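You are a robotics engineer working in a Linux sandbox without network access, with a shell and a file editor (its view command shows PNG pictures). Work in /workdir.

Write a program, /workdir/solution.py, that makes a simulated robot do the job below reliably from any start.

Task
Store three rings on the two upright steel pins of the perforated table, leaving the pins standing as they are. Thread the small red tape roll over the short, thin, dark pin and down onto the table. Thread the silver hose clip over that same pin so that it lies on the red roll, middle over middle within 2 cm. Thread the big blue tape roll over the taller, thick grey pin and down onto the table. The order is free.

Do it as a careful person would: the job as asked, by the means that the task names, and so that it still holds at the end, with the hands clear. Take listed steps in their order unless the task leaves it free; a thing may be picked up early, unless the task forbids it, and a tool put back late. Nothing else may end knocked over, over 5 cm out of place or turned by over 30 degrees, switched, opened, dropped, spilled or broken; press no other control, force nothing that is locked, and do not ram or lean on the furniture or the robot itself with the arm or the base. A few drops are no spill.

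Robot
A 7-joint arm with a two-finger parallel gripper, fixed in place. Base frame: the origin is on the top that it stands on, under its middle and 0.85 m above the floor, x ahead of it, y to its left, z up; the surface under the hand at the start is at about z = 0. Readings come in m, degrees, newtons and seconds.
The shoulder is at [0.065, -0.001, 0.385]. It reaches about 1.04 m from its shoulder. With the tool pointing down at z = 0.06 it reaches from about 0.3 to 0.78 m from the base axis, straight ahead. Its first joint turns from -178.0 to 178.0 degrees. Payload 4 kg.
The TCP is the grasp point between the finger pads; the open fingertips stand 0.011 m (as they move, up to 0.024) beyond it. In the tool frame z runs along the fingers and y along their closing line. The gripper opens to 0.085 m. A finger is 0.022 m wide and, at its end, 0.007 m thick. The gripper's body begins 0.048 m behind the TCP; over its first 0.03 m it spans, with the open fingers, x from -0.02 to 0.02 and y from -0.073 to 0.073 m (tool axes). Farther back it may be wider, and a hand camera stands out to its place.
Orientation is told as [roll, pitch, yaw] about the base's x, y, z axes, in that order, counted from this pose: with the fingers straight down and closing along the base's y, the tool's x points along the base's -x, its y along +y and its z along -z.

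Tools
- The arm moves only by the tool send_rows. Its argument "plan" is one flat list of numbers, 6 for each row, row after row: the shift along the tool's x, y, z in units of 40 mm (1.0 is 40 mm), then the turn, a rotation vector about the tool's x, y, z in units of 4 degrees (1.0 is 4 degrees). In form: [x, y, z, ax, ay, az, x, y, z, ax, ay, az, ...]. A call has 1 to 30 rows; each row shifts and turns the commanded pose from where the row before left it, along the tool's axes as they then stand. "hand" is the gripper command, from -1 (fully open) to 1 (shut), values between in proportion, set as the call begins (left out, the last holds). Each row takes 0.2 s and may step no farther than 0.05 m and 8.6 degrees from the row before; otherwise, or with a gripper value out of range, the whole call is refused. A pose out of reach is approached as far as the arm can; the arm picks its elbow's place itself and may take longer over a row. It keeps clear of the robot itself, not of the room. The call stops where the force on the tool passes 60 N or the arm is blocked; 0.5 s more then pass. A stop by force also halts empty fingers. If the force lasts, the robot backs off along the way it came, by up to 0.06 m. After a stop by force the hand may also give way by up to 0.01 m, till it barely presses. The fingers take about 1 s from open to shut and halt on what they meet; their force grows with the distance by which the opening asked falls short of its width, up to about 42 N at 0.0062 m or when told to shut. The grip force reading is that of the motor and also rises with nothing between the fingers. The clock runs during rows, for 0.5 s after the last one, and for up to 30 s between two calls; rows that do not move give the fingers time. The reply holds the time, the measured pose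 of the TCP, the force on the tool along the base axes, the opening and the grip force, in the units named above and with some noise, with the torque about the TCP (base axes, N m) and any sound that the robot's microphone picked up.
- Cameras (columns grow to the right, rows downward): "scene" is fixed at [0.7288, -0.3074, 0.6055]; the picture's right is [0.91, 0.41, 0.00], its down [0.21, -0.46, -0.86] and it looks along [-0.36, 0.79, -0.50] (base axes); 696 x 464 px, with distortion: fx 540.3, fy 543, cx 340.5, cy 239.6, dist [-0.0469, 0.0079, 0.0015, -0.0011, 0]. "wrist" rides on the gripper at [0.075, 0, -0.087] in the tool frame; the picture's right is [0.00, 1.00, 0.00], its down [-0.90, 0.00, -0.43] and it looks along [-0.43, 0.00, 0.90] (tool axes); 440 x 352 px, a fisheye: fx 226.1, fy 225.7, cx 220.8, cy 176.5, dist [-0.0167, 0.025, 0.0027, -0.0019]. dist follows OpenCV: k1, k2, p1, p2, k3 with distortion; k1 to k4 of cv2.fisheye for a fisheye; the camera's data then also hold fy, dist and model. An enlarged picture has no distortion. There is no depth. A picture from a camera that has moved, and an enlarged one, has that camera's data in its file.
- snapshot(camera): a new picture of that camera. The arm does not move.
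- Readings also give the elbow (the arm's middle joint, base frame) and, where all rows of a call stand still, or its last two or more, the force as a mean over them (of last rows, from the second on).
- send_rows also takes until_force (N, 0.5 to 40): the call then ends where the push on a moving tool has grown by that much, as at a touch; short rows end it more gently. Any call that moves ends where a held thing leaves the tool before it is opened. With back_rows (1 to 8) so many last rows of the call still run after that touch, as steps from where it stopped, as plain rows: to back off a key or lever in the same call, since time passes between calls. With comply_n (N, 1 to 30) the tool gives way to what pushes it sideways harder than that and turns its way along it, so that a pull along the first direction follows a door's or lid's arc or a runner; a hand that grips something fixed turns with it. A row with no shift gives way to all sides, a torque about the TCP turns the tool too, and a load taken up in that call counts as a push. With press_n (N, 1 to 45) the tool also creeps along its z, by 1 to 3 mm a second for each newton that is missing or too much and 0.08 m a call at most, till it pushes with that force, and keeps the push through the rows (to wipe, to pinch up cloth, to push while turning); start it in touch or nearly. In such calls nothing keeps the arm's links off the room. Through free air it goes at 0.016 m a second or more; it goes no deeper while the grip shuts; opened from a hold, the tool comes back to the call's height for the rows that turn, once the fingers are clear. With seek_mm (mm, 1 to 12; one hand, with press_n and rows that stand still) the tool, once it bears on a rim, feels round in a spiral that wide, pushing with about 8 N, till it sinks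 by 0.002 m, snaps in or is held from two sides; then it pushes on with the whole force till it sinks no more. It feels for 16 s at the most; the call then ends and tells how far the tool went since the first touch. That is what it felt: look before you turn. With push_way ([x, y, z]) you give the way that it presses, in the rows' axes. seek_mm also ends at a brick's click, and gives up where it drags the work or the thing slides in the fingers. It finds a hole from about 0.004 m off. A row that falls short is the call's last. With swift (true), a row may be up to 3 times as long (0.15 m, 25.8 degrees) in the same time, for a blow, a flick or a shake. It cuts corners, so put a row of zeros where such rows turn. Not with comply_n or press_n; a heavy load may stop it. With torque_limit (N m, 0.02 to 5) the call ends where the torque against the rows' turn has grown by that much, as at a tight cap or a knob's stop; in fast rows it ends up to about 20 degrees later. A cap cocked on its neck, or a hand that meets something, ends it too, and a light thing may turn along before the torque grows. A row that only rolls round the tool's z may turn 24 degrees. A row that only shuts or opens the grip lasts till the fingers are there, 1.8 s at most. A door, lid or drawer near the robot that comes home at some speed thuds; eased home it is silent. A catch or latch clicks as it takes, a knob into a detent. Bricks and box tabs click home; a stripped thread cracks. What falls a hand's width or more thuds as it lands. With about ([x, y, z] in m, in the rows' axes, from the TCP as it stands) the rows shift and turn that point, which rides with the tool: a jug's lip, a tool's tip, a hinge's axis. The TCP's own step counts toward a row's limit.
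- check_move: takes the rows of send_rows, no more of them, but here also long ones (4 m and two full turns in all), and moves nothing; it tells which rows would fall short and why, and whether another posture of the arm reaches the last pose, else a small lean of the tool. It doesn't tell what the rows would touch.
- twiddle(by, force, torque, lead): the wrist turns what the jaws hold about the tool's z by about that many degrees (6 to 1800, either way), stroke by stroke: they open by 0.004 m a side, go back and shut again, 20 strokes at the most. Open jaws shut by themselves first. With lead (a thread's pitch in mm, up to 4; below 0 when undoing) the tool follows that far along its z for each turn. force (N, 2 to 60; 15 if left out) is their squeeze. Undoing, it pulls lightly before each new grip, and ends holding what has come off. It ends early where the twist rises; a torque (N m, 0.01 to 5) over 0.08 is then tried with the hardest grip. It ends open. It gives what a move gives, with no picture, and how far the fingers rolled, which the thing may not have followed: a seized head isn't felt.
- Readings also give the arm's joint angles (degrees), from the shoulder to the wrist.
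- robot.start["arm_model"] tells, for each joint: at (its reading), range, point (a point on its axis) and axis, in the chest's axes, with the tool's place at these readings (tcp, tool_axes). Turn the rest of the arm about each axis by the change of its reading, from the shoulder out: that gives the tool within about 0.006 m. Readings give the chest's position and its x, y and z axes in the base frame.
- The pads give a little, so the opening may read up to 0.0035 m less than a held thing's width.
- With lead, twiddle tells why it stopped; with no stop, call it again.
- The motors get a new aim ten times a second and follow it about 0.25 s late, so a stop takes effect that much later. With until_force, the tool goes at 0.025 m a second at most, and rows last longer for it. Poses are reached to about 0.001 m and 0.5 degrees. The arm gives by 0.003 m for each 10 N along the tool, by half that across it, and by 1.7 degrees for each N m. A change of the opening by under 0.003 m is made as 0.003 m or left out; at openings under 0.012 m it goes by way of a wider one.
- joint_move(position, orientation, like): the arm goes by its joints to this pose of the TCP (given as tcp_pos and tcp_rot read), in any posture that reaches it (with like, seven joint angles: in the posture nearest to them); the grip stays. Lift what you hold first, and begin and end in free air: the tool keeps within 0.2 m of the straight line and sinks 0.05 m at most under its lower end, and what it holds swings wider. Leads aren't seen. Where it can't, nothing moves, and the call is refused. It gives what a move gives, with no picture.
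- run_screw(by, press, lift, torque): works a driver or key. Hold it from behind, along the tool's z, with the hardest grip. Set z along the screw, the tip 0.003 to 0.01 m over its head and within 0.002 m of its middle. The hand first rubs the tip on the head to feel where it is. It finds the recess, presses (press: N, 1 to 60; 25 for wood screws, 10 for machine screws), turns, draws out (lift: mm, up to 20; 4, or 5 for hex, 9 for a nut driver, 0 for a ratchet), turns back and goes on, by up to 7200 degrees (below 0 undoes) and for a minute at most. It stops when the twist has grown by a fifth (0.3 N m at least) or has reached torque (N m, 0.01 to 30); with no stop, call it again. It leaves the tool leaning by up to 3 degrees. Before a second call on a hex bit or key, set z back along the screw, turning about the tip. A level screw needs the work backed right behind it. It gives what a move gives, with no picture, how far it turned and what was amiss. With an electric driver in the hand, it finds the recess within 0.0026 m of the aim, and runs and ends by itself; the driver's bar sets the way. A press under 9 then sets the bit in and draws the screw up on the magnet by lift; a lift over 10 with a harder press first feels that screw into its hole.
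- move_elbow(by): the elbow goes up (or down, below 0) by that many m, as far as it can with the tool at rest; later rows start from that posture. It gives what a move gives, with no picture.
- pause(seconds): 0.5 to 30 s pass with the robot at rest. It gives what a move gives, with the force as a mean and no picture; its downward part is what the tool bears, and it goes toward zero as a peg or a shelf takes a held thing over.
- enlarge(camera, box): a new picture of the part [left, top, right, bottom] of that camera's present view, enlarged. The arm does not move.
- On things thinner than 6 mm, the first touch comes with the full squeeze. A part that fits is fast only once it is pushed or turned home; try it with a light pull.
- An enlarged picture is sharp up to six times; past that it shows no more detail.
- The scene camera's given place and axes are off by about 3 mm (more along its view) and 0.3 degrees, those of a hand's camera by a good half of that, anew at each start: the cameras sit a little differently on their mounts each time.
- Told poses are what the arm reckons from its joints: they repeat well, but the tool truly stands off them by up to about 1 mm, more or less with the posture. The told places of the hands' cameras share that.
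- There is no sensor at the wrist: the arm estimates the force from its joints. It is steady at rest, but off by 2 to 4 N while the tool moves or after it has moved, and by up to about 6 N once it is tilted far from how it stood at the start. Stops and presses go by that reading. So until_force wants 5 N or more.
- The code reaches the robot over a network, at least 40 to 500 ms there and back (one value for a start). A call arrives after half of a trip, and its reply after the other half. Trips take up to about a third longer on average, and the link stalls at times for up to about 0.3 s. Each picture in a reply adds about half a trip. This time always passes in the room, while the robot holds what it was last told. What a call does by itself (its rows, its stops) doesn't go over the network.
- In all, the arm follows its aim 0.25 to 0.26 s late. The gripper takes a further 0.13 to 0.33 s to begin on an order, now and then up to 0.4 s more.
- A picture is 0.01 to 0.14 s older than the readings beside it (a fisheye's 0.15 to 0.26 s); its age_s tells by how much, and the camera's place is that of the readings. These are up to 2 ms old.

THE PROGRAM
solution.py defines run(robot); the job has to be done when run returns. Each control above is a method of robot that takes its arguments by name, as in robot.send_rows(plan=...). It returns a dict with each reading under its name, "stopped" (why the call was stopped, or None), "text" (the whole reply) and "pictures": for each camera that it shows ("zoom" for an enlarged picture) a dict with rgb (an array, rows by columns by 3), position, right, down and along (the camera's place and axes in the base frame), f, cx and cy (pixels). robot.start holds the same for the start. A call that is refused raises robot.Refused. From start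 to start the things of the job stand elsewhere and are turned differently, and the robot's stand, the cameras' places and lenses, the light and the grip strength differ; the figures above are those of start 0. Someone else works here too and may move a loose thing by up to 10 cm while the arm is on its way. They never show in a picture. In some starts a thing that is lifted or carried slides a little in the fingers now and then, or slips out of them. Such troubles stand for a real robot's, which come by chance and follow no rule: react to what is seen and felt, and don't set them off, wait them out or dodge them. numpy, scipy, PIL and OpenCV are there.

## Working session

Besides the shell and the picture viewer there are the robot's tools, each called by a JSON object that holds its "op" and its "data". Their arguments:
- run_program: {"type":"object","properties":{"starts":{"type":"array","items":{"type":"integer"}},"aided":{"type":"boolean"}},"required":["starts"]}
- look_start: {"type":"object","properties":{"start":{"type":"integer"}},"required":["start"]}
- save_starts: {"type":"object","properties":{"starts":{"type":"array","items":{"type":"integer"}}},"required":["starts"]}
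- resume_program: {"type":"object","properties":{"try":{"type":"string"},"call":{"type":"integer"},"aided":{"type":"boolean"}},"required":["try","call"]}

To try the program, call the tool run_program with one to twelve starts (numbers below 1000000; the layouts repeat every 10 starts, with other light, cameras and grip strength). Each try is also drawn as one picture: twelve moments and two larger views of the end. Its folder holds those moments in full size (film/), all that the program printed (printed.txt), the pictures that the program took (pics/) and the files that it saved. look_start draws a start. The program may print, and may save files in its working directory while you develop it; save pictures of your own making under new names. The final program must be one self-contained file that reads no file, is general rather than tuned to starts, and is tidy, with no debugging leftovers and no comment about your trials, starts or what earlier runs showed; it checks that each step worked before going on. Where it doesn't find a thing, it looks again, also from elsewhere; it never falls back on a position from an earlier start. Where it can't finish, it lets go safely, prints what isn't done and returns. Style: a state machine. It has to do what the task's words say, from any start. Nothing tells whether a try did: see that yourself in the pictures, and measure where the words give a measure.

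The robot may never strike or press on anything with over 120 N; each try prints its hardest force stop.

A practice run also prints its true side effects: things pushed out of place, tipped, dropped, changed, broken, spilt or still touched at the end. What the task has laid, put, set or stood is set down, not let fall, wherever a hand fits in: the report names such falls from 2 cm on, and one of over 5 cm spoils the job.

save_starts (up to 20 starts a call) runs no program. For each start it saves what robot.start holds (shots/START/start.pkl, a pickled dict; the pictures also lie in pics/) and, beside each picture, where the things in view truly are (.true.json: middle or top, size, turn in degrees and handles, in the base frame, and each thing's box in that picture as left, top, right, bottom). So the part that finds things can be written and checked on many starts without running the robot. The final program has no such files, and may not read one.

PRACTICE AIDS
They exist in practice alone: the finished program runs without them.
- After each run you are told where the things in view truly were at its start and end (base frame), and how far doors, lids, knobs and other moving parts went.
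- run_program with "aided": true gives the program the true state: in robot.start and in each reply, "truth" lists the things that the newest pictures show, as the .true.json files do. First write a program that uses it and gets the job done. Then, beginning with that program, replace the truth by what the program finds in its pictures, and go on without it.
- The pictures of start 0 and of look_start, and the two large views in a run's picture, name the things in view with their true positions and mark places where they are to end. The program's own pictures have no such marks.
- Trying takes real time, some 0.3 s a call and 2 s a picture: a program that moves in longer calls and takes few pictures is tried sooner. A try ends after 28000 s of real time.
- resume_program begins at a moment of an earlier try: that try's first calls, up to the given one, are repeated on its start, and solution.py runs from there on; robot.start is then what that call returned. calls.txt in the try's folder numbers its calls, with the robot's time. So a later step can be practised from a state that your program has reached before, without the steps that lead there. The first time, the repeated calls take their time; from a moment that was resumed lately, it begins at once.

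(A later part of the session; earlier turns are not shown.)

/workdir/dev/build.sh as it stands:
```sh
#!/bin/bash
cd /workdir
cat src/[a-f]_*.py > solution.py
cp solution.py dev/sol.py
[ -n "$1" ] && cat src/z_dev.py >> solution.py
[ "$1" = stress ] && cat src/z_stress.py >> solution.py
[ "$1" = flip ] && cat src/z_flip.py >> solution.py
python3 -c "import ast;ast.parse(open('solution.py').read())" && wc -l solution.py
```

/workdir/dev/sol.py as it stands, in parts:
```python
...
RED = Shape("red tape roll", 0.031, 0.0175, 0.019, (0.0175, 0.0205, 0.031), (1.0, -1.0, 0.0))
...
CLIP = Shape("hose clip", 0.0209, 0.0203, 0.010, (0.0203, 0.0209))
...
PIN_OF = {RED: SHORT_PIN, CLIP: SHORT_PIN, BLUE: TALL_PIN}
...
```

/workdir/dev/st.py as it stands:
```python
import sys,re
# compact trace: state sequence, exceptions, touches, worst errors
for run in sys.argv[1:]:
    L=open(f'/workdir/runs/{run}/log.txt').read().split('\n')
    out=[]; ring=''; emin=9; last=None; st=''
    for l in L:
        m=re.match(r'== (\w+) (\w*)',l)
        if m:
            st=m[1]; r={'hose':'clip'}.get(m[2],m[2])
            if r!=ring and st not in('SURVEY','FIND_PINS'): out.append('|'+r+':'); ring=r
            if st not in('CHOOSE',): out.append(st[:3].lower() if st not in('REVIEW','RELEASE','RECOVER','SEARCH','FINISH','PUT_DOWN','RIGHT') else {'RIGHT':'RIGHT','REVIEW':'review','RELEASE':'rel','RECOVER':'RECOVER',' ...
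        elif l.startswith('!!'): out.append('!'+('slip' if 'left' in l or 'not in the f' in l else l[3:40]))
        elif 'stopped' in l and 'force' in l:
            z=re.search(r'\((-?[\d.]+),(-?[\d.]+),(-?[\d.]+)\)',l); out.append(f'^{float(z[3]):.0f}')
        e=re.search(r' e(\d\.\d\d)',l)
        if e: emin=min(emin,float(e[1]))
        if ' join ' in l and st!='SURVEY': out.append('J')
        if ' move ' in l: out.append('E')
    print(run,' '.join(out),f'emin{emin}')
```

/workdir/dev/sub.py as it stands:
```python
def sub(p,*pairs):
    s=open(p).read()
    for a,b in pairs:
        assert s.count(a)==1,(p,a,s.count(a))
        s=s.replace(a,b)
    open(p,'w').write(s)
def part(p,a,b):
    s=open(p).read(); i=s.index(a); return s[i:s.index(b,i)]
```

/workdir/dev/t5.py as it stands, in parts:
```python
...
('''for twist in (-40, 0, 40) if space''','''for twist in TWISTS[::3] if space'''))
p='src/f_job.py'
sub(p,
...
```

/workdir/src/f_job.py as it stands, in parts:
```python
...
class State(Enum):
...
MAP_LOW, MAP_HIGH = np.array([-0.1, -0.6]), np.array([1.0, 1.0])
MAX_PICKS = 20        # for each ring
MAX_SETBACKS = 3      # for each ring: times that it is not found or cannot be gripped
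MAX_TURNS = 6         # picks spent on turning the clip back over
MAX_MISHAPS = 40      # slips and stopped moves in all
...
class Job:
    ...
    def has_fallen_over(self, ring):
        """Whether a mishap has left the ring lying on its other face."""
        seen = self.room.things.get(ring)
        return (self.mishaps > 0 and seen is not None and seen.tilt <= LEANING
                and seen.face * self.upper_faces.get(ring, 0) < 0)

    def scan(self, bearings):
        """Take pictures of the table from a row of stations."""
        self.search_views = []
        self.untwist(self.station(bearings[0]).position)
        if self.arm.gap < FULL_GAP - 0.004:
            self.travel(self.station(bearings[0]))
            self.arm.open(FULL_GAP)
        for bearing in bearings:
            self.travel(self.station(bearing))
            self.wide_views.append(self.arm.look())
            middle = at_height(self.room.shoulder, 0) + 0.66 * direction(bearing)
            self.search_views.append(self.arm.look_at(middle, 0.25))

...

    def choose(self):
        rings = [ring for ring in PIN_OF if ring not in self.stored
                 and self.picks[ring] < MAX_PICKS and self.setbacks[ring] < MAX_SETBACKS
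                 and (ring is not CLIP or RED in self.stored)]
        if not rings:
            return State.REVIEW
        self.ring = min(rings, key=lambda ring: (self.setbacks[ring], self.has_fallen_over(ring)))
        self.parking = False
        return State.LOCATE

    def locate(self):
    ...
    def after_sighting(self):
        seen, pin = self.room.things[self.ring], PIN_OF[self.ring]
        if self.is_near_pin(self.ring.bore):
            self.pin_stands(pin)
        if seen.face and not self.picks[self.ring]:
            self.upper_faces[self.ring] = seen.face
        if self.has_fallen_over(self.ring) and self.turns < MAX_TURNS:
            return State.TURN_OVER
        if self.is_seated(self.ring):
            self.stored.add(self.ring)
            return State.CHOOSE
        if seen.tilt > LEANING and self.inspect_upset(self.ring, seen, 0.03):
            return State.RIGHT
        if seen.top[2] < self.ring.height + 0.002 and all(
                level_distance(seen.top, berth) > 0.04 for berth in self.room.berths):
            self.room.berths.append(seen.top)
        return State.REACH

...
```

{"op": "run_program", "data": {"starts": [3050,3052,3054,3055,3056,3059,3061,3063], "aided": true}}

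```text
start 3050: the program ran to its end; ended at 681 s after 346 calls; force stops 0; side effects: none; picture: runs/035_start3050/film.png
truly, at the start (base frame, m): insulating tape middle [0.542, 0.24, 0.01], turned -17.0 degrees; short stop pin middle [0.5, 0.4, 0.005], turned 90.0 degrees; hose clip middle [0.616, 0.572, 0.006], turned -178.0 degrees; masking tape middle [0.635, 0.465, 0.013], turned -79.0 degrees; long stop pin middle [0.35, 0.55, 0.023], turned 90.0 degrees; worn copper nozzle middle [0.091, 0.543, 0.04], turned -59.0 degrees; flange nut middle [0.05, 0.25, 0.052], turned 90.0 degrees; touch sensor switch middle [0.196, 0.614, 0.072], slid to 0.0 (shut 0.0, open 0.012); laser cladding head middle [0.214, 0.617, 0.042], turned -59.0 degrees; strap clamp middle [0.041, 0.248, 0.014], turned 102.0 degrees; grey metal block middle [0.315, 0.166, 0.144], turned 90.0 degrees; fibre dust cap middle [0.309, 0.676, 0.04], turned -59.0 degrees; steel base plate middle [0.284, 0.169, 0.01], turned 90.0 degrees
truly, at the end (base frame, m): insulating tape middle [0.5, 0.4, 0.01], turned -2.0 degrees; short stop pin middle [0.5, 0.4, 0.005], turned 90.0 degrees; hose clip middle [0.505, 0.403, 0.025], turned 114.0 degrees; masking tape middle [0.36, 0.545, 0.013], turned -49.0 degrees; long stop pin middle [0.35, 0.55, 0.023], turned 90.0 degrees; fibre dust cap middle [0.309, 0.676, 0.04], turned -59.0 degrees; touch sensor switch middle [0.196, 0.614, 0.072], slid to 0.0 (shut 0.0, open 0.012); laser cladding head middle [0.214, 0.617, 0.042], turned -59.0 degrees; worn copper nozzle middle [0.091, 0.543, 0.04], turned -59.0 degrees; grey metal block middle [0.315, 0.166, 0.144], turned 90.0 degrees; steel base plate middle [0.284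, 0.169, 0.01], turned 90.0 degrees; flange nut middle [0.05, 0.25, 0.052], turned 90.0 degrees
truly, parts that move: touch sensor switch slides from 0 (shut) to 12 (open) mm: 0 at the start, 0 to 0 on the way, 0 at the end
Step CARRY was cut short: injected, not in the fingers
Step GRIP was cut short: the ring is not in the fingers
Step CARRY was cut short: injected, not in the fingers
Step PUT_DOWN was cut short: the ring is not in the fingers
All three rings are stored on their pins.

start 3052: the program ran to its end; ended at 758 s after 412 calls; force stops 0; side effects: hose clip tipped; picture: runs/035_start3052/film.png
truly, at the start (base frame, m): insulating tape middle [0.588, 0.427, 0.01], turned -147.0 degrees; short stop pin middle [0.5, 0.4, 0.005], turned 90.0 degrees; hose clip middle [0.442, 0.601, 0.006], turned 180.0 degrees; masking tape middle [0.672, 0.287, 0.013], turned -15.0 degrees; long stop pin middle [0.35, 0.55, 0.023], turned 90.0 degrees; grey metal block middle [0.315, 0.166, 0.144], turned 90.0 degrees; touch sensor switch middle [0.196, 0.614, 0.072], slid to 0.0 (shut 0.0, open 0.012); worn copper nozzle middle [0.091, 0.543, 0.04], turned -59.0 degrees; laser cladding head middle [0.214, 0.617, 0.042], turned -59.0 degrees; flange nut middle [0.05, 0.25, 0.052], turned 90.0 degrees; steel base plate middle [0.284, 0.169, 0.01], turned 90.0 degrees; fibre dust cap middle [0.309, 0.676, 0.04], turned -59.0 degrees; strap clamp middle [0.041, 0.248, 0.014], turned 102.0 degrees
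truly, at the end (base frame, m): insulating tape middle [0.498, 0.398, 0.01], turned -148.0 degrees; short stop pin middle [0.5, 0.4, 0.005], turned 90.0 degrees; hose clip middle [0.496, 0.402, 0.024], turned 67.0 degrees; masking tape middle [0.363, 0.543, 0.013], turned 26.0 degrees; long stop pin middle [0.35, 0.55, 0.023], turned 90.0 degrees; fibre dust cap middle [0.309, 0.676, 0.04], turned -59.0 degrees; touch sensor switch middle [0.196, 0.614, 0.072], slid to 0.0 (shut 0.0, open 0.012); laser cladding head middle [0.214, 0.617, 0.042], turned -59.0 degrees; worn copper nozzle middle [0.091, 0.543, 0.04], turned -59.0 degrees; grey metal block middle [0.315, 0.166, 0.144], turned 90.0 degrees; steel base plate middle [0.284, 0.169, 0.01], turned 90.0 degrees; flange nut middle [0.05, 0.25, 0.052], turned 90.0 degrees
truly, parts that move: touch sensor switch slides from 0 (shut) to 12 (open) mm: 0 at the start, 0 to 0 on the way, 0 at the end
Step CARRY was cut short: injected, not in the fingers
Step CARRY was cut short: injected, not in the fingers
Step GRIP was cut short: the ring is not in the fingers
All three rings are stored on their pins.

start 3054: the program ran to its end; ended at 874 s after 413 calls; force stops 0; side effects: none; picture: runs/035_start3054/film.png
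truly, at the start (base frame, m): insulating tape middle [0.558, 0.159, 0.01], turned 93.0 degrees; short stop pin middle [0.5, 0.4, 0.005], turned 90.0 degrees; hose clip middle [0.539, 0.663, 0.006], turned -37.0 degrees; masking tape middle [0.664, 0.422, 0.013], turned -48.0 degrees; long stop pin middle [0.35, 0.55, 0.023], turned 90.0 degrees; worn copper nozzle middle [0.091, 0.543, 0.04], turned -59.0 degrees; touch sensor switch middle [0.196, 0.614, 0.072], slid to 0.0 (shut 0.0, open 0.012); laser cladding head middle [0.214, 0.617, 0.042], turned -59.0 degrees; flange nut middle [0.05, 0.25, 0.052], turned 90.0 degrees; strap clamp middle [0.041, 0.248, 0.014], turned 102.0 degrees; grey metal block middle [0.315, 0.166, 0.144], turned 90.0 degrees; fibre dust cap middle [0.309, 0.676, 0.04], turned -59.0 degrees
truly, at the end (base frame, m): insulating tape middle [0.5, 0.401, 0.01], turned 118.0 degrees; short stop pin middle [0.5, 0.4, 0.005], turned 90.0 degrees; hose clip middle [0.5, 0.407, 0.025], turned 172.0 degrees; masking tape middle [0.359, 0.542, 0.013], turned -20.0 degrees; long stop pin middle [0.35, 0.55, 0.023], turned 90.0 degrees; fibre dust cap middle [0.309, 0.676, 0.04], turned -59.0 degrees; touch sensor switch middle [0.196, 0.614, 0.072], slid to 0.0 (shut 0.0, open 0.012); laser cladding head middle [0.214, 0.617, 0.042], turned -59.0 degrees; worn copper nozzle middle [0.091, 0.543, 0.04], turned -59.0 degrees; grey metal block middle [0.315, 0.166, 0.144], turned 90.0 degrees; steel base plate middle [0.284, 0.169, 0.01], turned 90.0 degrees; flange nut middle [0.05, 0.25, 0.052], turned 90.0 degrees
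truly, parts that move: touch sensor switch slides from 0 (shut) to 12 (open) mm: 0 at the start, 0 to 0 on the way, 0 at the end
Step CARRY was cut short: injected, not in the fingers
Step CARRY was cut short: injected, not in the fingers
All three rings are stored on their pins.

start 3055: the program ran to its end; ended at 596 s after 315 calls; force stops 0; side effects: none; picture: runs/035_start3055/film.png
truly, at the start (base frame, m): insulating tape middle [0.514, 0.178, 0.01], turned 163.0 degrees; short stop pin middle [0.5, 0.4, 0.005], turned 90.0 degrees; hose clip middle [0.561, 0.659, 0.006], turned 92.0 degrees; masking tape middle [0.616, 0.445, 0.013], turned 142.0 degrees; long stop pin middle [0.35, 0.55, 0.023], turned 90.0 degrees; grey metal block middle [0.316, 0.166, 0.144], turned 90.0 degrees; steel base plate middle [0.284, 0.169, 0.01], turned 90.0 degrees
truly, at the end (base frame, m): insulating tape middle [0.499, 0.403, 0.01], turned -177.0 degrees; short stop pin middle [0.5, 0.4, 0.005], turned 90.0 degrees; hose clip middle [0.497, 0.402, 0.025], turned -106.0 degrees; masking tape middle [0.361, 0.545, 0.013], turned 166.0 degrees; long stop pin middle [0.35, 0.55, 0.023], turned 90.0 degrees; fibre dust cap middle [0.309, 0.676, 0.04], turned -59.0 degrees; touch sensor switch middle [0.196, 0.614, 0.072], slid to 0.0 (shut 0.0, open 0.012); laser cladding head middle [0.214, 0.617, 0.042], turned -59.0 degrees; worn copper nozzle middle [0.091, 0.543, 0.04], turned -59.0 degrees; grey metal block middle [0.316, 0.166, 0.144], turned 90.0 degrees; steel base plate middle [0.284, 0.169, 0.01], turned 90.0 degrees; flange nut middle [0.05, 0.25, 0.052], turned 90.0 degrees
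truly, parts that move: touch sensor switch slides from 0 (shut) to 12 (open) mm: 0 at the start, 0 to 0 on the way, 0 at the end
Step CARRY was cut short: injected, not in the fingers
Step CARRY was cut short: injected, not in the fingers
All three rings are stored on their pins.

start 3056: the program ran to its end; ended at 468 s after 282 calls; force stops 0; side effects: none; picture: runs/035_start3056/film.png
truly, at the start (base frame, m): insulating tape middle [0.564, 0.199, 0.01], turned 109.0 degrees; short stop pin middle [0.5, 0.4, 0.005], turned 90.0 degrees; hose clip middle [0.572, 0.413, 0.006], turned -175.0 degrees; masking tape middle [0.513, 0.572, 0.013], turned -103.0 degrees; long stop pin middle [0.35, 0.55, 0.023], turned 90.0 degrees; worn copper nozzle middle [0.091, 0.543, 0.04], turned -59.0 degrees; touch sensor switch middle [0.196, 0.614, 0.072], slid to 0.0 (shut 0.0, open 0.012); laser cladding head middle [0.214, 0.617, 0.042], turned -59.0 degrees; flange nut middle [0.05, 0.25, 0.052], turned 90.0 degrees; strap clamp middle [0.041, 0.248, 0.014], turned 102.0 degrees; fibre dust cap middle [0.309, 0.676, 0.04], turned -59.0 degrees; grey metal block middle [0.315, 0.166, 0.144], turned 90.0 degrees
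truly, at the end (base frame, m): insulating tape middle [0.5, 0.401, 0.01], turned 135.0 degrees; short stop pin middle [0.5, 0.4, 0.005], turned 90.0 degrees; hose clip middle [0.503, 0.405, 0.025], turned 143.0 degrees; masking tape middle [0.359, 0.541, 0.013], turned -86.0 degrees; long stop pin middle [0.35, 0.55, 0.023], turned 90.0 degrees; fibre dust cap middle [0.309, 0.676, 0.04], turned -59.0 degrees; touch sensor switch middle [0.196, 0.614, 0.072], slid to 0.0 (shut 0.0, open 0.012); laser cladding head middle [0.214, 0.617, 0.042], turned -59.0 degrees; worn copper nozzle middle [0.091, 0.543, 0.04], turned -59.0 degrees; grey metal block middle [0.315, 0.166, 0.144], turned 90.0 degrees; steel base plate middle [0.284, 0.169, 0.01], turned 90.0 degrees
truly, parts that move: touch sensor switch slides from 0 (shut) to 12 (open) mm: 0 at the start, 0 to 0 on the way, 0 at the end
Step CARRY was cut short: injected, not in the fingers
Step CARRY was cut short: injected, not in the fingers
Step CARRY was cut short: stopped in row 4: the held thing left the tool; the commanded pose is now the measured one
All three rings are stored on their pins.

start 3059: the program ran to its end; ended at 617 s after 320 calls; force stops 0; side effects: none; picture: runs/035_start3059/film.png
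truly, at the start (base frame, m): insulating tape middle [0.565, 0.215, 0.01], turned -173.0 degrees; short stop pin middle [0.5, 0.4, 0.005], turned 90.0 degrees; hose clip middle [0.439, 0.663, 0.006], turned -60.0 degrees; masking tape middle [0.611, 0.471, 0.013], turned -49.0 degrees; long stop pin middle [0.35, 0.55, 0.023], turned 90.0 degrees; grey metal block middle [0.315, 0.166, 0.144], turned 90.0 degrees; steel base plate middle [0.284, 0.169, 0.01], turned 90.0 degrees; flange nut middle [0.05, 0.25, 0.052], turned 90.0 degrees; touch sensor switch middle [0.196, 0.614, 0.072], slid to 0.0 (shut 0.0, open 0.012)
truly, at the end (base frame, m): insulating tape middle [0.501, 0.4, 0.01], turned -154.0 degrees; short stop pin middle [0.5, 0.4, 0.005], turned 90.0 degrees; hose clip middle [0.498, 0.403, 0.025], turned -138.0 degrees; masking tape middle [0.359, 0.541, 0.013], turned -29.0 degrees; long stop pin middle [0.35, 0.55, 0.023], turned 90.0 degrees; fibre dust cap middle [0.309, 0.676, 0.04], turned -59.0 degrees; touch sensor switch middle [0.196, 0.614, 0.072], slid to 0.0 (shut 0.0, open 0.012); laser cladding head middle [0.214, 0.617, 0.042], turned -59.0 degrees; worn copper nozzle middle [0.091, 0.543, 0.04], turned -59.0 degrees; grey metal block middle [0.315, 0.166, 0.144], turned 90.0 degrees; steel base plate middle [0.284, 0.169, 0.01], turned 90.0 degrees; flange nut middle [0.05, 0.25, 0.052], turned 90.0 degrees
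truly, parts that move: touch sensor switch slides from 0 (shut) to 12 (open) mm: 0 at the start, 0 to 0 on the way, 0 at the end
Step CARRY was cut short: injected, not in the fingers
Step CARRY was cut short: stopped in row 9: the held thing left the tool; the commanded pose is now the measured one
Step CARRY was cut short: stopped in row 4: the held thing left the tool; the commanded pose is now the measured one
All three rings are stored on their pins.

start 3061: the program ran to its end; ended at 759 s after 383 calls; force stops 0; side effects: none; picture: runs/035_start3061/film.png
truly, at the start (base frame, m): insulating tape middle [0.594, 0.356, 0.01], turned -49.0 degrees; short stop pin middle [0.5, 0.4, 0.005], turned 90.0 degrees; hose clip middle [0.48, 0.566, 0.006], turned 169.0 degrees; masking tape middle [0.609, 0.61, 0.013], turned 144.0 degrees; long stop pin middle [0.35, 0.55, 0.023], turned 90.0 degrees; grey metal block middle [0.315, 0.166, 0.144], turned 90.0 degrees; steel base plate middle [0.284, 0.169, 0.01], turned 90.0 degrees; flange nut middle [0.05, 0.25, 0.052], turned 90.0 degrees; strap clamp middle [0.041, 0.248, 0.014], turned 102.0 degrees; touch sensor switch middle [0.196, 0.614, 0.072], slid to 0.0 (shut 0.0, open 0.012); worn copper nozzle middle [0.091, 0.543, 0.04], turned -59.0 degrees; laser cladding head middle [0.214, 0.617, 0.042], turned -59.0 degrees
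truly, at the end (base frame, m): insulating tape middle [0.5, 0.4, 0.01], turned -43.0 degrees; short stop pin middle [0.5, 0.4, 0.005], turned 90.0 degrees; hose clip middle [0.497, 0.399, 0.025], turned -65.0 degrees; masking tape middle [0.344, 0.539, 0.013], turned 160.0 degrees; long stop pin middle [0.35, 0.55, 0.023], turned 90.0 degrees; touch sensor switch middle [0.196, 0.614, 0.072], slid to 0.0 (shut 0.0, open 0.012); fibre dust cap middle [0.309, 0.676, 0.04], turned -59.0 degrees; laser cladding head middle [0.214, 0.617, 0.042], turned -59.0 degrees; worn copper nozzle middle [0.091, 0.543, 0.04], turned -59.0 degrees; grey metal block middle [0.315, 0.166, 0.144], turned 90.0 degrees; steel base plate middle [0.284, 0.169, 0.01], turned 90.0 degrees; flange nut middle [0.05, 0.25, 0.052], turned 90.0 degrees
truly, parts that move: touch sensor switch slides from 0 (shut) to 12 (open) mm: 0 at the start, 0 to 0 on the way, 0 at the end
Step CARRY was cut short: injected, not in the fingers
Step CARRY was cut short: injected, not in the fingers
All three rings are stored on their pins.

start 3063: the program ran to its end; ended at 644 s after 312 calls; force stops 0; side effects: none; picture: runs/035_start3063/film.png
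truly, at the start (base frame, m): insulating tape middle [0.57, 0.09, 0.01], turned 174.0 degrees; short stop pin middle [0.5, 0.4, 0.005], turned 90.0 degrees; hose clip middle [0.556, 0.641, 0.006], turned 148.0 degrees; masking tape middle [0.64, 0.466, 0.013], turned -158.0 degrees; long stop pin middle [0.35, 0.55, 0.023], turned 90.0 degrees; touch sensor switch middle [0.196, 0.614, 0.072], slid to 0.0 (shut 0.0, open 0.012); worn copper nozzle middle [0.091, 0.543, 0.04], turned -59.0 degrees; laser cladding head middle [0.214, 0.617, 0.042], turned -59.0 degrees; grey metal block middle [0.315, 0.166, 0.144], turned 90.0 degrees; flange nut middle [0.05, 0.25, 0.052], turned 90.0 degrees; strap clamp middle [0.041, 0.248, 0.014], turned 102.0 degrees; fibre dust cap middle [0.309, 0.676, 0.04], turned -59.0 degrees; steel base plate middle [0.284, 0.169, 0.01], turned 90.0 degrees
truly, at the end (base frame, m): insulating tape middle [0.499, 0.399, 0.01], turned -153.0 degrees; short stop pin middle [0.5, 0.4, 0.005], turned 90.0 degrees; hose clip middle [0.498, 0.398, 0.025], turned -42.0 degrees; masking tape middle [0.361, 0.545, 0.013], turned -136.0 degrees; long stop pin middle [0.35, 0.55, 0.023], turned 90.0 degrees; fibre dust cap middle [0.309, 0.676, 0.04], turned -59.0 degrees; touch sensor switch middle [0.196, 0.614, 0.072], slid to 0.0 (shut 0.0, open 0.012); laser cladding head middle [0.214, 0.617, 0.042], turned -59.0 degrees; worn copper nozzle middle [0.091, 0.543, 0.04], turned -59.0 degrees; grey metal block middle [0.315, 0.166, 0.144], turned 90.0 degrees; steel base plate middle [0.284, 0.169, 0.01], turned 90.0 degrees
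truly, parts that move: touch sensor switch slides from 0 (shut) to 12 (open) mm: 0 at the start, 0 to 0 on the way, 0 at the end
Step CARRY was cut short: injected, not in the fingers
Step CARRY was cut short: injected, not in the fingers
All three rings are stored on their pins.
```

```bash
cd /workdir && python3 dev/st.py $(ls runs | grep ^035) | sed 's/ E//g; s/sur fin |red: loc rea gri car thr sea ^[0-9]* rel loc//'; grep -n "^== \|^  face\|^!!\|plan_grip\|plan_put" runs/035_start3052/log.txt | awk '/INJECT/{f=1} f' | grep -v "s0\.[1-5]" | sed 's/Hold(.*gap[0-9.]*)//' | cut -c1-110 | tail -75
```

```text
035_start3050  |clip: loc rea gri car !INJECT 23 !slip RECOVER loc SEARCH RIGHT ^43 PUTDOWN ^34 loc rea gri !slip RECOVER loc rea gri car !INJECT 26 !slip RECOVER loc SEARCH RIGHT PUTDOWN ^46 !slip RECOVER loc rea gri PUTDOWN ^24 loc rea gri car thr sea ^43 rel loc |blue: loc rea gri car thr sea ^38 rel loc review end emin0.43
035_start3052 sur fin |red: loc rea loc SEARCH rea gri car thr sea ^22 rel loc |clip: loc rea gri car !INJECT 17 !slip RECOVER loc SEARCH RIGHT PUTDOWN ^43 loc tur rea gri PUTDOWN ^26 loc tur rea gri PUTDOWN ^26 loc tur rea gri PUTDOWN ^26 loc tur rea gri PUTDOWN ^25 loc tur rea gri PUTDOWN ^26 loc tur rea gri PUTDOWN ^26 loc rea gri car !INJECT 28 !slip RECOVER loc rea gri !slip RECOVER loc rea gri car thr sea ^45 rel loc |blue: loc rea gri car thr sea ^34 rel loc review end emin0.47
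035_start3054  |clip: loc rea loc SEARCH rea gri car !INJECT 12 !slip RECOVER loc SEARCH tur rea gri PUTDOWN ^24 loc tur PUTDOWN ^29 loc rea gri car !INJECT 26 !slip RECOVER loc SEARCH tur PUTDOWN ^39 loc SEARCH RIGHT PUTDOWN ^34 loc tur PUTDOWN ^29 loc rea gri car thr sea ^43 rel loc |blue: loc rea gri car thr sea ^31 rel loc J review end emin0.4
035_start3055  |clip: loc rea gri car !INJECT 22 !slip RECOVER loc SEARCH RIGHT PUTDOWN ^39 loc rea gri car !INJECT 20 !slip RECOVER loc SEARCH RIGHT PUTDOWN ^32 loc rea gri car thr sea ^44 rel loc |blue: loc rea gri car thr sea ^34 rel loc J review end emin0.44
035_start3056  |clip: loc rea gri car !INJECT 30 !slip RECOVER loc SEARCH rea gri car !INJECT 18 !slip RECOVER loc SEARCH tur rea gri PUTDOWN ^25 loc tur PUTDOWN ^29 loc rea gri car thr sea ^43 rel loc |blue: loc rea gri car !slip RECOVER loc rea gri car thr sea ^32 rel loc review end emin0.38
035_start3059  |clip: loc rea gri car !INJECT 23 !slip RECOVER loc RIGHT PUTDOWN ^24 loc rea gri car !slip RECOVER loc SEARCH RIGHT PUTDOWN ^31 loc rea gri car !slip RECOVER loc rea gri car thr sea ^44 rel loc |blue: loc rea gri car thr sea ^36 rel loc J review end emin0.4
035_start3061  |clip: loc rea gri car !INJECT 26 !slip RECOVER loc SEARCH RIGHT PUTDOWN ^36 loc tur rea gri PUTDOWN ^26 loc tur PUTDOWN ^29 loc rea gri car !INJECT 35 !slip RECOVER loc SEARCH tur rea gri PUTDOWN ^24 loc tur PUTDOWN ^30 loc rea gri car thr sea ^45 rel loc |blue: loc rea gri car thr sea ^36 rel loc J J review end emin0.38
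035_start3063  |clip: loc rea gri car !INJECT 17 !slip RECOVER loc SEARCH tur rea gri PUTDOWN ^26 loc tur PUTDOWN ^26 loc rea gri car !INJECT 26 !slip RECOVER loc RIGHT PUTDOWN ^23 loc rea gri car thr sea ^43 rel loc |blue: loc rea gri car thr sea ^33 rel loc J review end emin0.41
468:== LOCATE hose clip t487.2 
476:  face -1 s0.90 tilt0 TRUE (489.1,539.2,11.0) tilt175 yaw30.0
477:== TURN_OVER hose clip t495.7 
478:== REACH hose clip t495.7 
479:  plan_grip  -> ( <(493.8,530.9,25.4) h111 l10>) 0.2s
487:  face -1 s0.88 tilt0 TRUE (489.1,539.2,11.0) tilt175 yaw30.0
493:  face -1 s0.87 tilt0 TRUE (489.1,539.2,11.0) tilt175 yaw30.0
494:== GRIP hose clip t508.9 
499:== PUT_DOWN hose clip t514.1 
500:  plan_put_down  -> None 0.0s
506:== CHOOSE hose clip t525.3 
507:== LOCATE hose clip t525.3 
515:  face -1 s0.92 tilt0 TRUE (489.0,539.1,11.0) tilt175 yaw33.0
516:== TURN_OVER hose clip t534.0 
517:== REACH hose clip t534.0 
518:  plan_grip  -> ( <(494.2,531.1,25.4) h111 l10>) 0.2s
526:  face -1 s0.85 tilt0 TRUE (489.0,539.1,11.0) tilt175 yaw33.0
532:  face -1 s0.85 tilt0 TRUE (489.0,539.1,11.0) tilt175 yaw33.0
533:== GRIP hose clip t547.5 
538:== PUT_DOWN hose clip t552.8 
539:  plan_put_down  -> None 0.0s
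545:== CHOOSE hose clip t564.2 
546:== LOCATE hose clip t564.2 
554:  face -1 s0.92 tilt0 TRUE (488.6,538.8,11.0) tilt175 yaw40.0
555:== REACH hose clip t572.9 
556:  plan_grip  -> ( <(495.0,532.1,25.4) h111 l10>) 0.5s
564:  face -1 s0.85 tilt0 TRUE (488.6,538.8,11.0) tilt175 yaw40.0
570:  face -1 s0.86 tilt0 TRUE (488.6,538.8,11.0) tilt175 yaw40.0
571:== GRIP hose clip t586.3 
576:== CARRY hose clip t591.2 
579:!! INJECT 28
582:!! Stuck injected, not in the fingers
583:== RECOVER hose clip t598.8 
593:== LOCATE hose clip t610.2 
598:  face -1 s0.73 tilt0 TRUE (521.9,442.0,19.0) tilt147 yaw57.0
600:  face -1 s0.84 tilt14 TRUE (521.9,442.0,19.0) tilt147 yaw57.0
602:  face -1 s0.74 tilt6 TRUE (521.9,442.0,19.0) tilt147 yaw57.0
603:== REACH hose clip t612.5 
604:  plan_grip  -> ( <(534.6,438.7,29.4) h53 l6>) 1.0s
612:  face -1 s0.93 tilt32 TRUE (521.9,442.0,19.0) tilt147 yaw57.0
614:  face -1 s0.93 tilt32 TRUE (521.9,442.0,19.0) tilt147 yaw57.0
622:  face -1 s0.86 tilt32 TRUE (521.9,442.0,19.0) tilt147 yaw57.0
624:  face -1 s0.86 tilt32 TRUE (521.9,442.0,19.0) tilt147 yaw57.0
625:== GRIP hose clip t623.6 
627:!! Stuck the ring is not in the fingers
628:== RECOVER hose clip t627.7 
631:== LOCATE hose clip t632.9 
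638:  face -1 s0.81 tilt0 TRUE (522.5,441.3,11.0) tilt175 yaw69.0
639:== REACH hose clip t638.2 
640:  plan_grip  -> ( <(527.4,439.9,25.4) h53 l10>) 1.2s
646:  face -1 s0.76 tilt0 TRUE (522.5,441.3,11.0) tilt175 yaw69.0
648:  face -1 s0.78 tilt4 TRUE (522.5,441.3,11.0) tilt175 yaw69.0
650:  face -1 s0.78 tilt4 TRUE (522.5,441.3,11.0) tilt175 yaw69.0
656:  face -1 s0.83 tilt0 TRUE (522.5,441.3,11.0) tilt175 yaw69.0
657:== GRIP hose clip t648.6 
662:== CARRY hose clip t653.7 
668:== THREAD hose clip t658.9 
671:== SEAT hose clip t662.4 
674:== RELEASE hose clip t665.4 
677:== LOCATE hose clip t669.0 
683:  face 0 s0.95 tilt0 TRUE (492.6,403.4,30.0) tilt175 yaw67.0
687:== CHOOSE hose clip t672.5 
688:== LOCATE blue tape roll t672.5 
693:== REACH blue tape roll t676.5 
694:  plan_grip  -> ( <(709.7,260.0,31.0) h65 l50>) 0.7s
712:== GRIP blue tape roll t695.6 
717:== CARRY blue tape roll t701.9 
724:== THREAD blue tape roll t713.5 
727:== SEAT blue tape roll t717.1 
730:== RELEASE blue tape roll t722.8 
733:== LOCATE blue tape roll t728.4 
748:== CHOOSE blue tape roll t740.5 
749:== REVIEW blue tape roll t740.5 
761:  face 0 s0.96 tilt0 TRUE (492.6,403.4,30.0) tilt175 yaw67.0
774:== FINISH blue tape roll t753.3 
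```

```bash
cd /workdir && python3 - <<'E'
import sys; sys.path.insert(0,'dev')
from sub import sub
sub('src/f_job.py',
('''    def choose(self):
        rings = [ring for ring in PIN_OF if ring not in self.stored
                 and self.picks[ring] < MAX_PICKS and self.setbacks[ring] < MAX_SETBACKS
                 and (ring is not CLIP or RED in self.stored)]
        if not rings:
            return State.REVIEW
        self.ring = min(rings, key=lambda ring: (self.setbacks[ring], self.has_fallen_over(ring)))
        self.parking = False
        return State.LOCATE
''','''    def choose(self):
        self.ring, self.parking = self.next_ring(), False
        return State.LOCATE if self.ring else State.REVIEW
'''),
('''    def scan(self, bearings):
''','''    def next_ring(self):
        """The ring to work on, or None; one that has fallen over waits till the table is freer."""
        rings = [ring for ring in PIN_OF if ring not in self.stored
                 and self.picks[ring] < MAX_PICKS and self.setbacks[ring] < MAX_SETBACKS
                 and (ring is not CLIP or RED in self.stored)]
        return min(rings, key=lambda ring: (self.setbacks[ring], self.has_fallen_over(ring)),
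                   default=None)

    def scan(self, bearings):
'''),
('''            return State.TURN_OVER
''','''            its_turn = self.parking or self.next_ring() is self.ring
            return State.TURN_OVER if its_turn else State.CHOOSE
'''))
E
grep -n "self.ring" src/f_job.py | sed -n 1,12p; grep -n "self.ring\b" src/f_job.py | wc -l; dev/build.sh stress; awk 'length>100' src/[a-f]*.py
```

```text
54:        self.ring = None         # the ring in work
131:        least, most = GRIP_RANGE[self.ring]
141:        ring, arm = self.ring, self.arm
169:        ring, top = self.ring, self.hold.sighting(self.arm.pose).top
281:        view = self.arm.look_at(guess.top, self.ring.radius + 0.016)
282:        seen = recognise_held(self.ring, view, guess)
294:        return level_distance(things[self.ring].top, things[PIN_OF[self.ring]].top) < distance
378:        self.ring, self.parking = self.next_ring(), False
379:        return State.LOCATE if self.ring else State.REVIEW
382:        guess = self.room.things.get(self.ring)
383:        if guess is None or not self.inspect(self.ring, guess):
388:        seen, pin = self.room.things[self.ring], PIN_OF[self.ring]
36
1720 solution.py
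```

{"op": "run_program", "data": {"starts": [3052,3062,3072,3057,3058,3064], "aided": true}}

```text
start 3052: the program ran to its end; ended at 573 s after 305 calls; force stops 0; side effects: none; picture: runs/036_start3052/film.png
truly, at the start (base frame, m): insulating tape middle [0.588, 0.427, 0.01], turned -147.0 degrees; short stop pin middle [0.5, 0.4, 0.005], turned 90.0 degrees; hose clip middle [0.442, 0.601, 0.006], turned 180.0 degrees; masking tape middle [0.672, 0.287, 0.013], turned -15.0 degrees; long stop pin middle [0.35, 0.55, 0.023], turned 90.0 degrees; grey metal block middle [0.315, 0.166, 0.144], turned 90.0 degrees; touch sensor switch middle [0.196, 0.614, 0.072], slid to 0.0 (shut 0.0, open 0.012); worn copper nozzle middle [0.091, 0.543, 0.04], turned -59.0 degrees; laser cladding head middle [0.214, 0.617, 0.042], turned -59.0 degrees; flange nut middle [0.05, 0.25, 0.052], turned 90.0 degrees; steel base plate middle [0.284, 0.169, 0.01], turned 90.0 degrees; fibre dust cap middle [0.309, 0.676, 0.04], turned -59.0 degrees; strap clamp middle [0.041, 0.248, 0.014], turned 102.0 degrees
truly, at the end (base frame, m): insulating tape middle [0.499, 0.401, 0.01], turned -143.0 degrees; short stop pin middle [0.5, 0.4, 0.005], turned 90.0 degrees; hose clip middle [0.504, 0.403, 0.025], turned 123.0 degrees; masking tape middle [0.362, 0.544, 0.013], turned 25.0 degrees; long stop pin middle [0.35, 0.55, 0.023], turned 90.0 degrees; fibre dust cap middle [0.309, 0.676, 0.04], turned -59.0 degrees; touch sensor switch middle [0.196, 0.614, 0.072], slid to 0.0 (shut 0.0, open 0.012); laser cladding head middle [0.214, 0.617, 0.042], turned -59.0 degrees; worn copper nozzle middle [0.091, 0.543, 0.04], turned -59.0 degrees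; grey metal block middle [0.315, 0.166, 0.144], turned 90.0 degrees; steel base plate middle [0.284, 0.169, 0.01], turned 90.0 degrees; flange nut middle [0.05, 0.25, 0.052], turned 90.0 degrees
truly, parts that move: touch sensor switch slides from 0 (shut) to 12 (open) mm: 0 at the start, 0 to 0 on the way, 0 at the end
Step CARRY was cut short: injected, not in the fingers
Step CARRY was cut short: injected, not in the fingers
All three rings are stored on their pins.

start 3062: the program ran to its end; ended at 455 s after 212 calls; force stops 0; side effects: none; picture: runs/036_start3062/film.png
truly, at the start (base frame, m): insulating tape middle [0.588, 0.427, 0.01], turned -147.0 degrees; short stop pin middle [0.5, 0.4, 0.005], turned 90.0 degrees; hose clip middle [0.442, 0.601, 0.006], turned 180.0 degrees; masking tape middle [0.672, 0.287, 0.013], turned -15.0 degrees; long stop pin middle [0.35, 0.55, 0.023], turned 90.0 degrees; grey metal block middle [0.316, 0.166, 0.144], turned 90.0 degrees; steel base plate middle [0.284, 0.169, 0.01], turned 90.0 degrees
truly, at the end (base frame, m): insulating tape middle [0.499, 0.399, 0.01], turned -145.0 degrees; short stop pin middle [0.5, 0.4, 0.005], turned 90.0 degrees; hose clip middle [0.499, 0.404, 0.025], turned -151.0 degrees; masking tape middle [0.361, 0.543, 0.013], turned 25.0 degrees; long stop pin middle [0.35, 0.55, 0.023], turned 90.0 degrees; fibre dust cap middle [0.309, 0.676, 0.04], turned -59.0 degrees; touch sensor switch middle [0.196, 0.614, 0.072], slid to 0.0 (shut 0.0, open 0.012); laser cladding head middle [0.214, 0.617, 0.042], turned -59.0 degrees; worn copper nozzle middle [0.091, 0.543, 0.04], turned -59.0 degrees; grey metal block middle [0.316, 0.166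, 0.144], turned 90.0 degrees; steel base plate middle [0.284, 0.169, 0.01], turned 90.0 degrees; flange nut middle [0.05, 0.25, 0.052], turned 90.0 degrees
truly, parts that move: touch sensor switch slides from 0 (shut) to 12 (open) mm: 0 at the start, 0 to 0 on the way, 0 at the end
Step CARRY was cut short: injected, not in the fingers
Step CARRY was cut short: injected, not in the fingers
All three rings are stored on their pins.

start 3072: the program ran to its end; ended at 805 s after 441 calls; force stops 0; side effects: hose clip tipped; picture: runs/036_start3072/film.png
truly, at the start (base frame, m): insulating tape middle [0.588, 0.427, 0.01], turned -147.0 degrees; short stop pin middle [0.5, 0.4, 0.005], turned 90.0 degrees; hose clip middle [0.442, 0.601, 0.006], turned 180.0 degrees; masking tape middle [0.672, 0.287, 0.013], turned -15.0 degrees; long stop pin middle [0.35, 0.55, 0.023], turned 90.0 degrees; grey metal block middle [0.315, 0.166, 0.144], turned 90.0 degrees; touch sensor switch middle [0.196, 0.614, 0.072], slid to 0.0 (shut 0.0, open 0.012); flange nut middle [0.05, 0.25, 0.052], turned 90.0 degrees; worn copper nozzle middle [0.091, 0.543, 0.04], turned -59.0 degrees; laser cladding head middle [0.214, 0.617, 0.042], turned -59.0 degrees; steel base plate middle [0.284, 0.169, 0.01], turned 90.0 degrees; strap clamp middle [0.041, 0.248, 0.014], turned 102.0 degrees; fibre dust cap middle [0.309, 0.676, 0.04], turned -59.0 degrees
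truly, at the end (base frame, m): insulating tape middle [0.5, 0.4, 0.01], turned -164.0 degrees; short stop pin middle [0.5, 0.4, 0.005], turned 90.0 degrees; hose clip middle [0.497, 0.402, 0.024], turned 74.0 degrees; masking tape middle [0.361, 0.542, 0.013], turned 27.0 degrees; long stop pin middle [0.35, 0.55, 0.023], turned 90.0 degrees; fibre dust cap middle [0.309, 0.676, 0.04], turned -59.0 degrees; touch sensor switch middle [0.196, 0.614, 0.072], slid to 0.0 (shut 0.0, open 0.012); laser cladding head middle [0.214, 0.617, 0.042], turned -59.0 degrees; worn copper nozzle middle [0.091, 0.543, 0.04], turned -59.0 degrees; grey metal block middle [0.315, 0.166, 0.144], turned 90.0 degrees; steel base plate middle [0.284, 0.169, 0.01], turned 90.0 degrees; flange nut middle [0.05, 0.25, 0.052], turned 90.0 degrees
truly, parts that move: touch sensor switch slides from 0 (shut) to 12 (open) mm: 0 at the start, 0 to 0 on the way, 0 at the end
Step CARRY was cut short: injected, not in the fingers
Step PUT_DOWN was cut short: stopped in row 8: the held thing left the tool; the commanded pose is now the measured one
Step GRIP was cut short: the ring is not in the fingers
Step CARRY was cut short: injected, not in the fingers
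Step TURN_OVER was cut short: the ring is not in the fingers
Step TURN_OVER was cut short: stopped in row 8: the held thing left the tool; the commanded pose is now the measured one
Step TURN_OVER was cut short: the ring is not in the fingers
Step GRIP was cut short: the ring is not in the fingers
All three rings are stored on their pins.

start 3057: the program ran to its end; ended at 586 s after 323 calls; force stops 0; side effects: none; picture: runs/036_start3057/film.png
truly, at the start (base frame, m): insulating tape middle [0.627, 0.114, 0.01], turned 112.0 degrees; short stop pin middle [0.5, 0.4, 0.005], turned 90.0 degrees; hose clip middle [0.489, 0.608, 0.006], turned -45.0 degrees; masking tape middle [0.638, 0.427, 0.013], turned -160.0 degrees; long stop pin middle [0.35, 0.55, 0.023], turned 90.0 degrees; grey metal block middle [0.315, 0.166, 0.144], turned 90.0 degrees; steel base plate middle [0.284, 0.169, 0.01], turned 90.0 degrees; flange nut middle [0.05, 0.25, 0.052], turned 90.0 degrees
truly, at the end (base frame, m): insulating tape middle [0.5, 0.402, 0.01], turned 144.0 degrees; short stop pin middle [0.5, 0.4, 0.005], turned 90.0 degrees; hose clip middle [0.502, 0.405, 0.025], turned 147.0 degrees; masking tape middle [0.36, 0.544, 0.013], turned -134.0 degrees; long stop pin middle [0.35, 0.55, 0.023], turned 90.0 degrees; fibre dust cap middle [0.309, 0.676, 0.04], turned -59.0 degrees; touch sensor switch middle [0.196, 0.614, 0.072], slid to 0.0 (shut 0.0, open 0.012); laser cladding head middle [0.214, 0.617, 0.042], turned -59.0 degrees; worn copper nozzle middle [0.091, 0.543, 0.04], turned -59.0 degrees; grey metal block middle [0.315, 0.166, 0.144], turned 90.0 degrees; steel base plate middle [0.284, 0.169, 0.01], turned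 90.0 degrees; flange nut middle [0.05, 0.25, 0.052], turned 90.0 degrees
truly, parts that move: touch sensor switch slides from 0 (shut) to 12 (open) mm: 0 at the start, 0 to 0 on the way, 0 at the end
Step CARRY was cut short: injected, not in the fingers
Step CARRY was cut short: injected, not in the fingers
All three rings are stored on their pins.

start 3058: the program ran to its end; ended at 635 s after 360 calls; force stops 0; side effects: none; picture: runs/036_start3058/film.png
truly, at the start (base frame, m): insulating tape middle [0.56, 0.091, 0.01], turned -87.0 degrees; short stop pin middle [0.5, 0.4, 0.005], turned 90.0 degrees; hose clip middle [0.502, 0.46, 0.006], turned 131.0 degrees; masking tape middle [0.655, 0.478, 0.013], turned -170.0 degrees; long stop pin middle [0.35, 0.55, 0.023], turned 90.0 degrees; worn copper nozzle middle [0.091, 0.543, 0.04], turned -59.0 degrees; touch sensor switch middle [0.196, 0.614, 0.072], slid to 0.0 (shut 0.0, open 0.012); flange nut middle [0.05, 0.25, 0.052], turned 90.0 degrees; laser cladding head middle [0.214, 0.617, 0.042], turned -59.0 degrees; grey metal block middle [0.316, 0.166, 0.144], turned 90.0 degrees; strap clamp middle [0.041, 0.248, 0.014], turned 102.0 degrees; fibre dust cap middle [0.309, 0.676, 0.04], turned -59.0 degrees
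truly, at the end (base frame, m): insulating tape middle [0.5, 0.402, 0.01], turned -52.0 degrees; short stop pin middle [0.5, 0.4, 0.005], turned 90.0 degrees; hose clip middle [0.499, 0.396, 0.025], turned -25.0 degrees; masking tape middle [0.361, 0.543, 0.013], turned -145.0 degrees; long stop pin middle [0.35, 0.55, 0.023], turned 90.0 degrees; fibre dust cap middle [0.309, 0.676, 0.04], turned -59.0 degrees; touch sensor switch middle [0.196, 0.614, 0.072], slid to 0.0 (shut 0.0, open 0.012); laser cladding head middle [0.214, 0.617, 0.042], turned -59.0 degrees; worn copper nozzle middle [0.091, 0.543, 0.04], turned -59.0 degrees; grey metal block middle [0.316, 0.166, 0.144], turned 90.0 degrees; steel base plate middle [0.284, 0.169, 0.01], turned 90.0 degrees; flange nut middle [0.05, 0.25, 0.052], turned 90.0 degrees
truly, parts that move: touch sensor switch slides from 0 (shut) to 12 (open) mm: 0 at the start, 0 to 0 on the way, 0 at the end
Step CARRY was cut short: injected, not in the fingers
Step CARRY was cut short: injected, not in the fingers
All three rings are stored on their pins.

start 3064: the program ran to its end; ended at 724 s after 341 calls; force stops 0; side effects: none; picture: runs/036_start3064/film.png
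truly, at the start (base frame, m): insulating tape middle [0.558, 0.159, 0.01], turned 93.0 degrees; short stop pin middle [0.5, 0.4, 0.005], turned 90.0 degrees; hose clip middle [0.539, 0.663, 0.006], turned -37.0 degrees; masking tape middle [0.664, 0.422, 0.013], turned -48.0 degrees; long stop pin middle [0.35, 0.55, 0.023], turned 90.0 degrees; grey metal block middle [0.315, 0.166, 0.144], turned 90.0 degrees; nozzle tray middle [0.59, -0.16, 0.007], turned 92.0 degrees; new copper nozzle middle [0.591, -0.205, 0.033], turned 90.0 degrees; steel base plate middle [0.284, 0.169, 0.01], turned 90.0 degrees; dusting brush middle [0.422, -0.268, 0.008], turned -180.0 degrees
truly, at the end (base frame, m): insulating tape middle [0.499, 0.399, 0.01], turned 118.0 degrees; short stop pin middle [0.5, 0.4, 0.005], turned 90.0 degrees; hose clip middle [0.499, 0.397, 0.025], turned -19.0 degrees; masking tape middle [0.361, 0.544, 0.013], turned -19.0 degrees; long stop pin middle [0.35, 0.55, 0.023], turned 90.0 degrees; fibre dust cap middle [0.309, 0.676, 0.04], turned -59.0 degrees; touch sensor switch middle [0.196, 0.614, 0.072], slid to 0.0 (shut 0.0, open 0.012); laser cladding head middle [0.214, 0.617, 0.042], turned -59.0 degrees; worn copper nozzle middle [0.091, 0.543, 0.04], turned -59.0 degrees; grey metal block middle [0.315, 0.166, 0.144], turned 90.0 degrees; steel base plate middle [0.284, 0.169, 0.01], turned 90.0 degrees
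truly, parts that move: touch sensor switch slides from 0 (shut) to 12 (open) mm: 0 at the start, 0 to 0 on the way, 0 at the end
Step CARRY was cut short: injected, not in the fingers
Step TURN_OVER was cut short: the ring is not in the fingers
Step CARRY was cut short: injected, not in the fingers
All three rings are stored on their pins.
```

```bash
cd /workdir && python3 dev/st.py $(ls runs | grep ^036) | sed 's/ E//g; s/sur fin |red: loc rea gri car thr sea ^[0-9]* rel loc//'; grep -B2 "not in the fingers\|^!! Stuck stopped" runs/036_start3072/log.txt | grep "send" | sed 's/F\[.*\] gap/gap/; s/q\[.*\] e/e/' | cut -c1-130
```

```text
036_start3052  |clip: loc rea gri car !INJECT 31 !slip RECOVER loc SEARCH |blue: loc rea gri car thr sea ^34 rel loc |clip: loc tur rea gri PUTDOWN ^26 loc tur PUTDOWN ^31 loc rea gri car !INJECT 31 !slip RECOVER loc RIGHT PUTDOWN ^23 loc rea gri car thr sea ^44 rel loc |: review end emin0.42
036_start3057  |clip: loc rea gri car !INJECT 37 !slip RECOVER loc SEARCH rea gri car !INJECT 15 !slip RECOVER loc SEARCH |blue: loc rea gri car thr sea ^33 rel loc J |clip: loc tur rea ^37 loc tur rea ^36 loc tur rea ^37 loc tur rea ^33 loc tur rea gri PUTDOWN ^26 loc tur PUTDOWN ^29 loc rea gri car thr sea ^44 rel loc |: review end emin0.39
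036_start3058  |clip: loc rea gri car !INJECT 20 !slip RECOVER loc SEARCH |blue: loc rea gri car thr sea ^33 rel loc |clip: loc tur rea gri PUTDOWN ^26 loc tur PUTDOWN ^27 loc rea gri car !INJECT 29 !slip RECOVER loc rea gri car thr sea ^44 rel loc tur rea gri PUTDOWN ^25 loc tur PUTDOWN ^28 loc rea gri car thr sea ^43 rel loc |: review end emin0.42
036_start3062  |clip: loc rea gri car !INJECT 16 !slip RECOVER loc SEARCH rea gri car !INJECT 11 !slip RECOVER loc rea gri car thr sea ^46 rel loc |blue: loc rea gri car thr sea ^32 rel loc |: review end emin0.48
036_start3064  |clip: loc rea gri car !INJECT 25 !slip RECOVER loc SEARCH |blue: loc rea gri car thr sea ^37 rel loc J |clip: loc tur rea gri PUTDOWN ^24 loc tur ^50 !slip RECOVER loc tur PUTDOWN ^28 loc rea gri car !INJECT 35 !slip RECOVER loc RIGHT PUTDOWN ^26 loc rea gri car thr sea ^42 rel loc |: review end emin0.44
036_start3072 sur fin |red: loc rea loc SEARCH rea gri car thr sea ^22 rel loc |clip: loc rea gri car !INJECT 17 !slip RECOVER loc SEARCH |blue: loc rea gri car car thr sea ^41 rel loc |clip: loc tur rea gri PUTDOWN ^26 loc tur PUTDOWN !slip RECOVER loc SEARCH rea gri PUTDOWN ^25 loc rea gri ^60 !slip RECOVER loc rea gri car !INJECT 32 !slip RECOVER loc SEARCH tur rea gri PUTDOWN ^24 loc tur ^50 !slip RECOVER loc tur !slip RECOVER loc tur ^32 !slip RECOVER loc rea gri PUTDOWN ^25 loc rea gri ^48 !slip RECOVER loc rea gri car thr sea ^44 rel loc |: review end emin0.42
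    #115 t207.8 send n1 {'hand': -0.27} (493.4,414.4,80.6) [0.3, 4.8, -116.5] gap54.4/0.0 e0.61  
    #116 t209.5 send n1 {'hand': 1.0} (493.3,414.3,80.3) [0.3, 4.8, -116.5] gap0.0/20.0 e0.61  
    #207 t389.9 send n8  (618.6,252.6,66.4) [-0.3, 0.0, -104.6] gap25.2/1.4 e0.56 stopped in row 8: the held thing left the tool; 
    #244 t452.1 send n1 {'hand': 1.0} (670.7,176.9,25.9) [0.0, 4.8, -163.9] gap42.2/24.9 e0.54  
    #245 t454.7 send n8 {'until_force': 12} (670.5,177.1,60.4) [0.0, 4.8, -163.8] gap30.9/0.3 e0.56 stopped in row 8: the held thi
    #263 t482.7 send n1 {'hand': -0.27} (518.1,373.8,76.5) [-0.1, 8.6, -140.3] gap54.4/0.1 e0.62  
    #264 t484.6 send n1 {'hand': 1.0} (518.0,373.8,76.4) [-0.1, 8.6, -140.3] gap0.0/20.2 e0.62  
    #310 t566.7 send n1 {'hand': 1.0} (667.7,163.1,22.1) [0.3, 60.0, -93.6] gap50.0/25.1 e0.42  
    #311 t568.6 send n8 {'until_force': 12} (667.6,163.0,50.4) [0.4, 60.0, -93.6] gap38.8/0.1 e0.45 stopped in row 7: the held thi
    #336 t614.5 send n8 {'until_force': 12} (670.5,153.7,56.9) [-0.4, 60.0, -94.8] gap50.0/24.6 e0.46  
    #337 t616.8 send n8  (670.2,154.8,61.4) [-0.1, 39.8, -94.7] gap38.4/1.3 e0.54 stopped in row 8: the held thing left the tool; 
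    #360 t658.2 send n1 {'hand': 1.0} (680.1,135.0,25.1) [0.2, 60.2, -96.6] gap49.6/24.4 e0.42  
    #361 t659.3 send n8 {'until_force': 12} (678.6,136.0,31.5) [-0.3, 60.0, -97.0] gap38.1/1.2 e0.43 stopped in row 3: the held th
    #399 t734.4 send n1 {'hand': 1.0} (670.9,177.7,25.2) [0.2, 4.8, 156.0] gap40.1/24.3 e0.55  
    #400 t736.0 send n8 {'until_force': 12} (670.8,178.4,48.2) [0.2, 4.8, 156.0] gap29.2/0.6 e0.56 stopped in row 6: the held thin
```

```bash
cd /workdir && sed -i 's/^MAX_PICKS = 20 /MAX_PICKS = 24 /; s/^MAX_TURNS = 6         #/MAX_TURNS = 10        #/' src/f_job.py && grep -n "^MAX_" src/f_job.py && dev/build.sh && python3 -m pyflakes solution.py 2>&1 | head; grep -n "open(\|pickle\|truth\|_log\|trial\|run 0\|start [0-9]" solution.py | grep -v "arm.open\|def open\|self.open"; md5sum solution.py
```

```text
27:MAX_PICKS = 24        # for each ring
28:MAX_SETBACKS = 3      # for each ring: times that it is not found or cannot be gripped
29:MAX_TURNS = 10        # picks spent on turning the clip back over
30:MAX_MISHAPS = 40      # slips and stopped moves in all
1624 solution.py
python3.13: No module named pyflakes
437:        trials = np.vstack([[crowd], crowd + steps])
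438:        scores = support(np.vstack(trials), 0.0016 * scale).reshape(len(trials), -1)
439:        crowd = trials[scores.argmax(0), np.arange(len(crowd))]
dcc853a7aaed56ec012a87a955ba365f  solution.py
```

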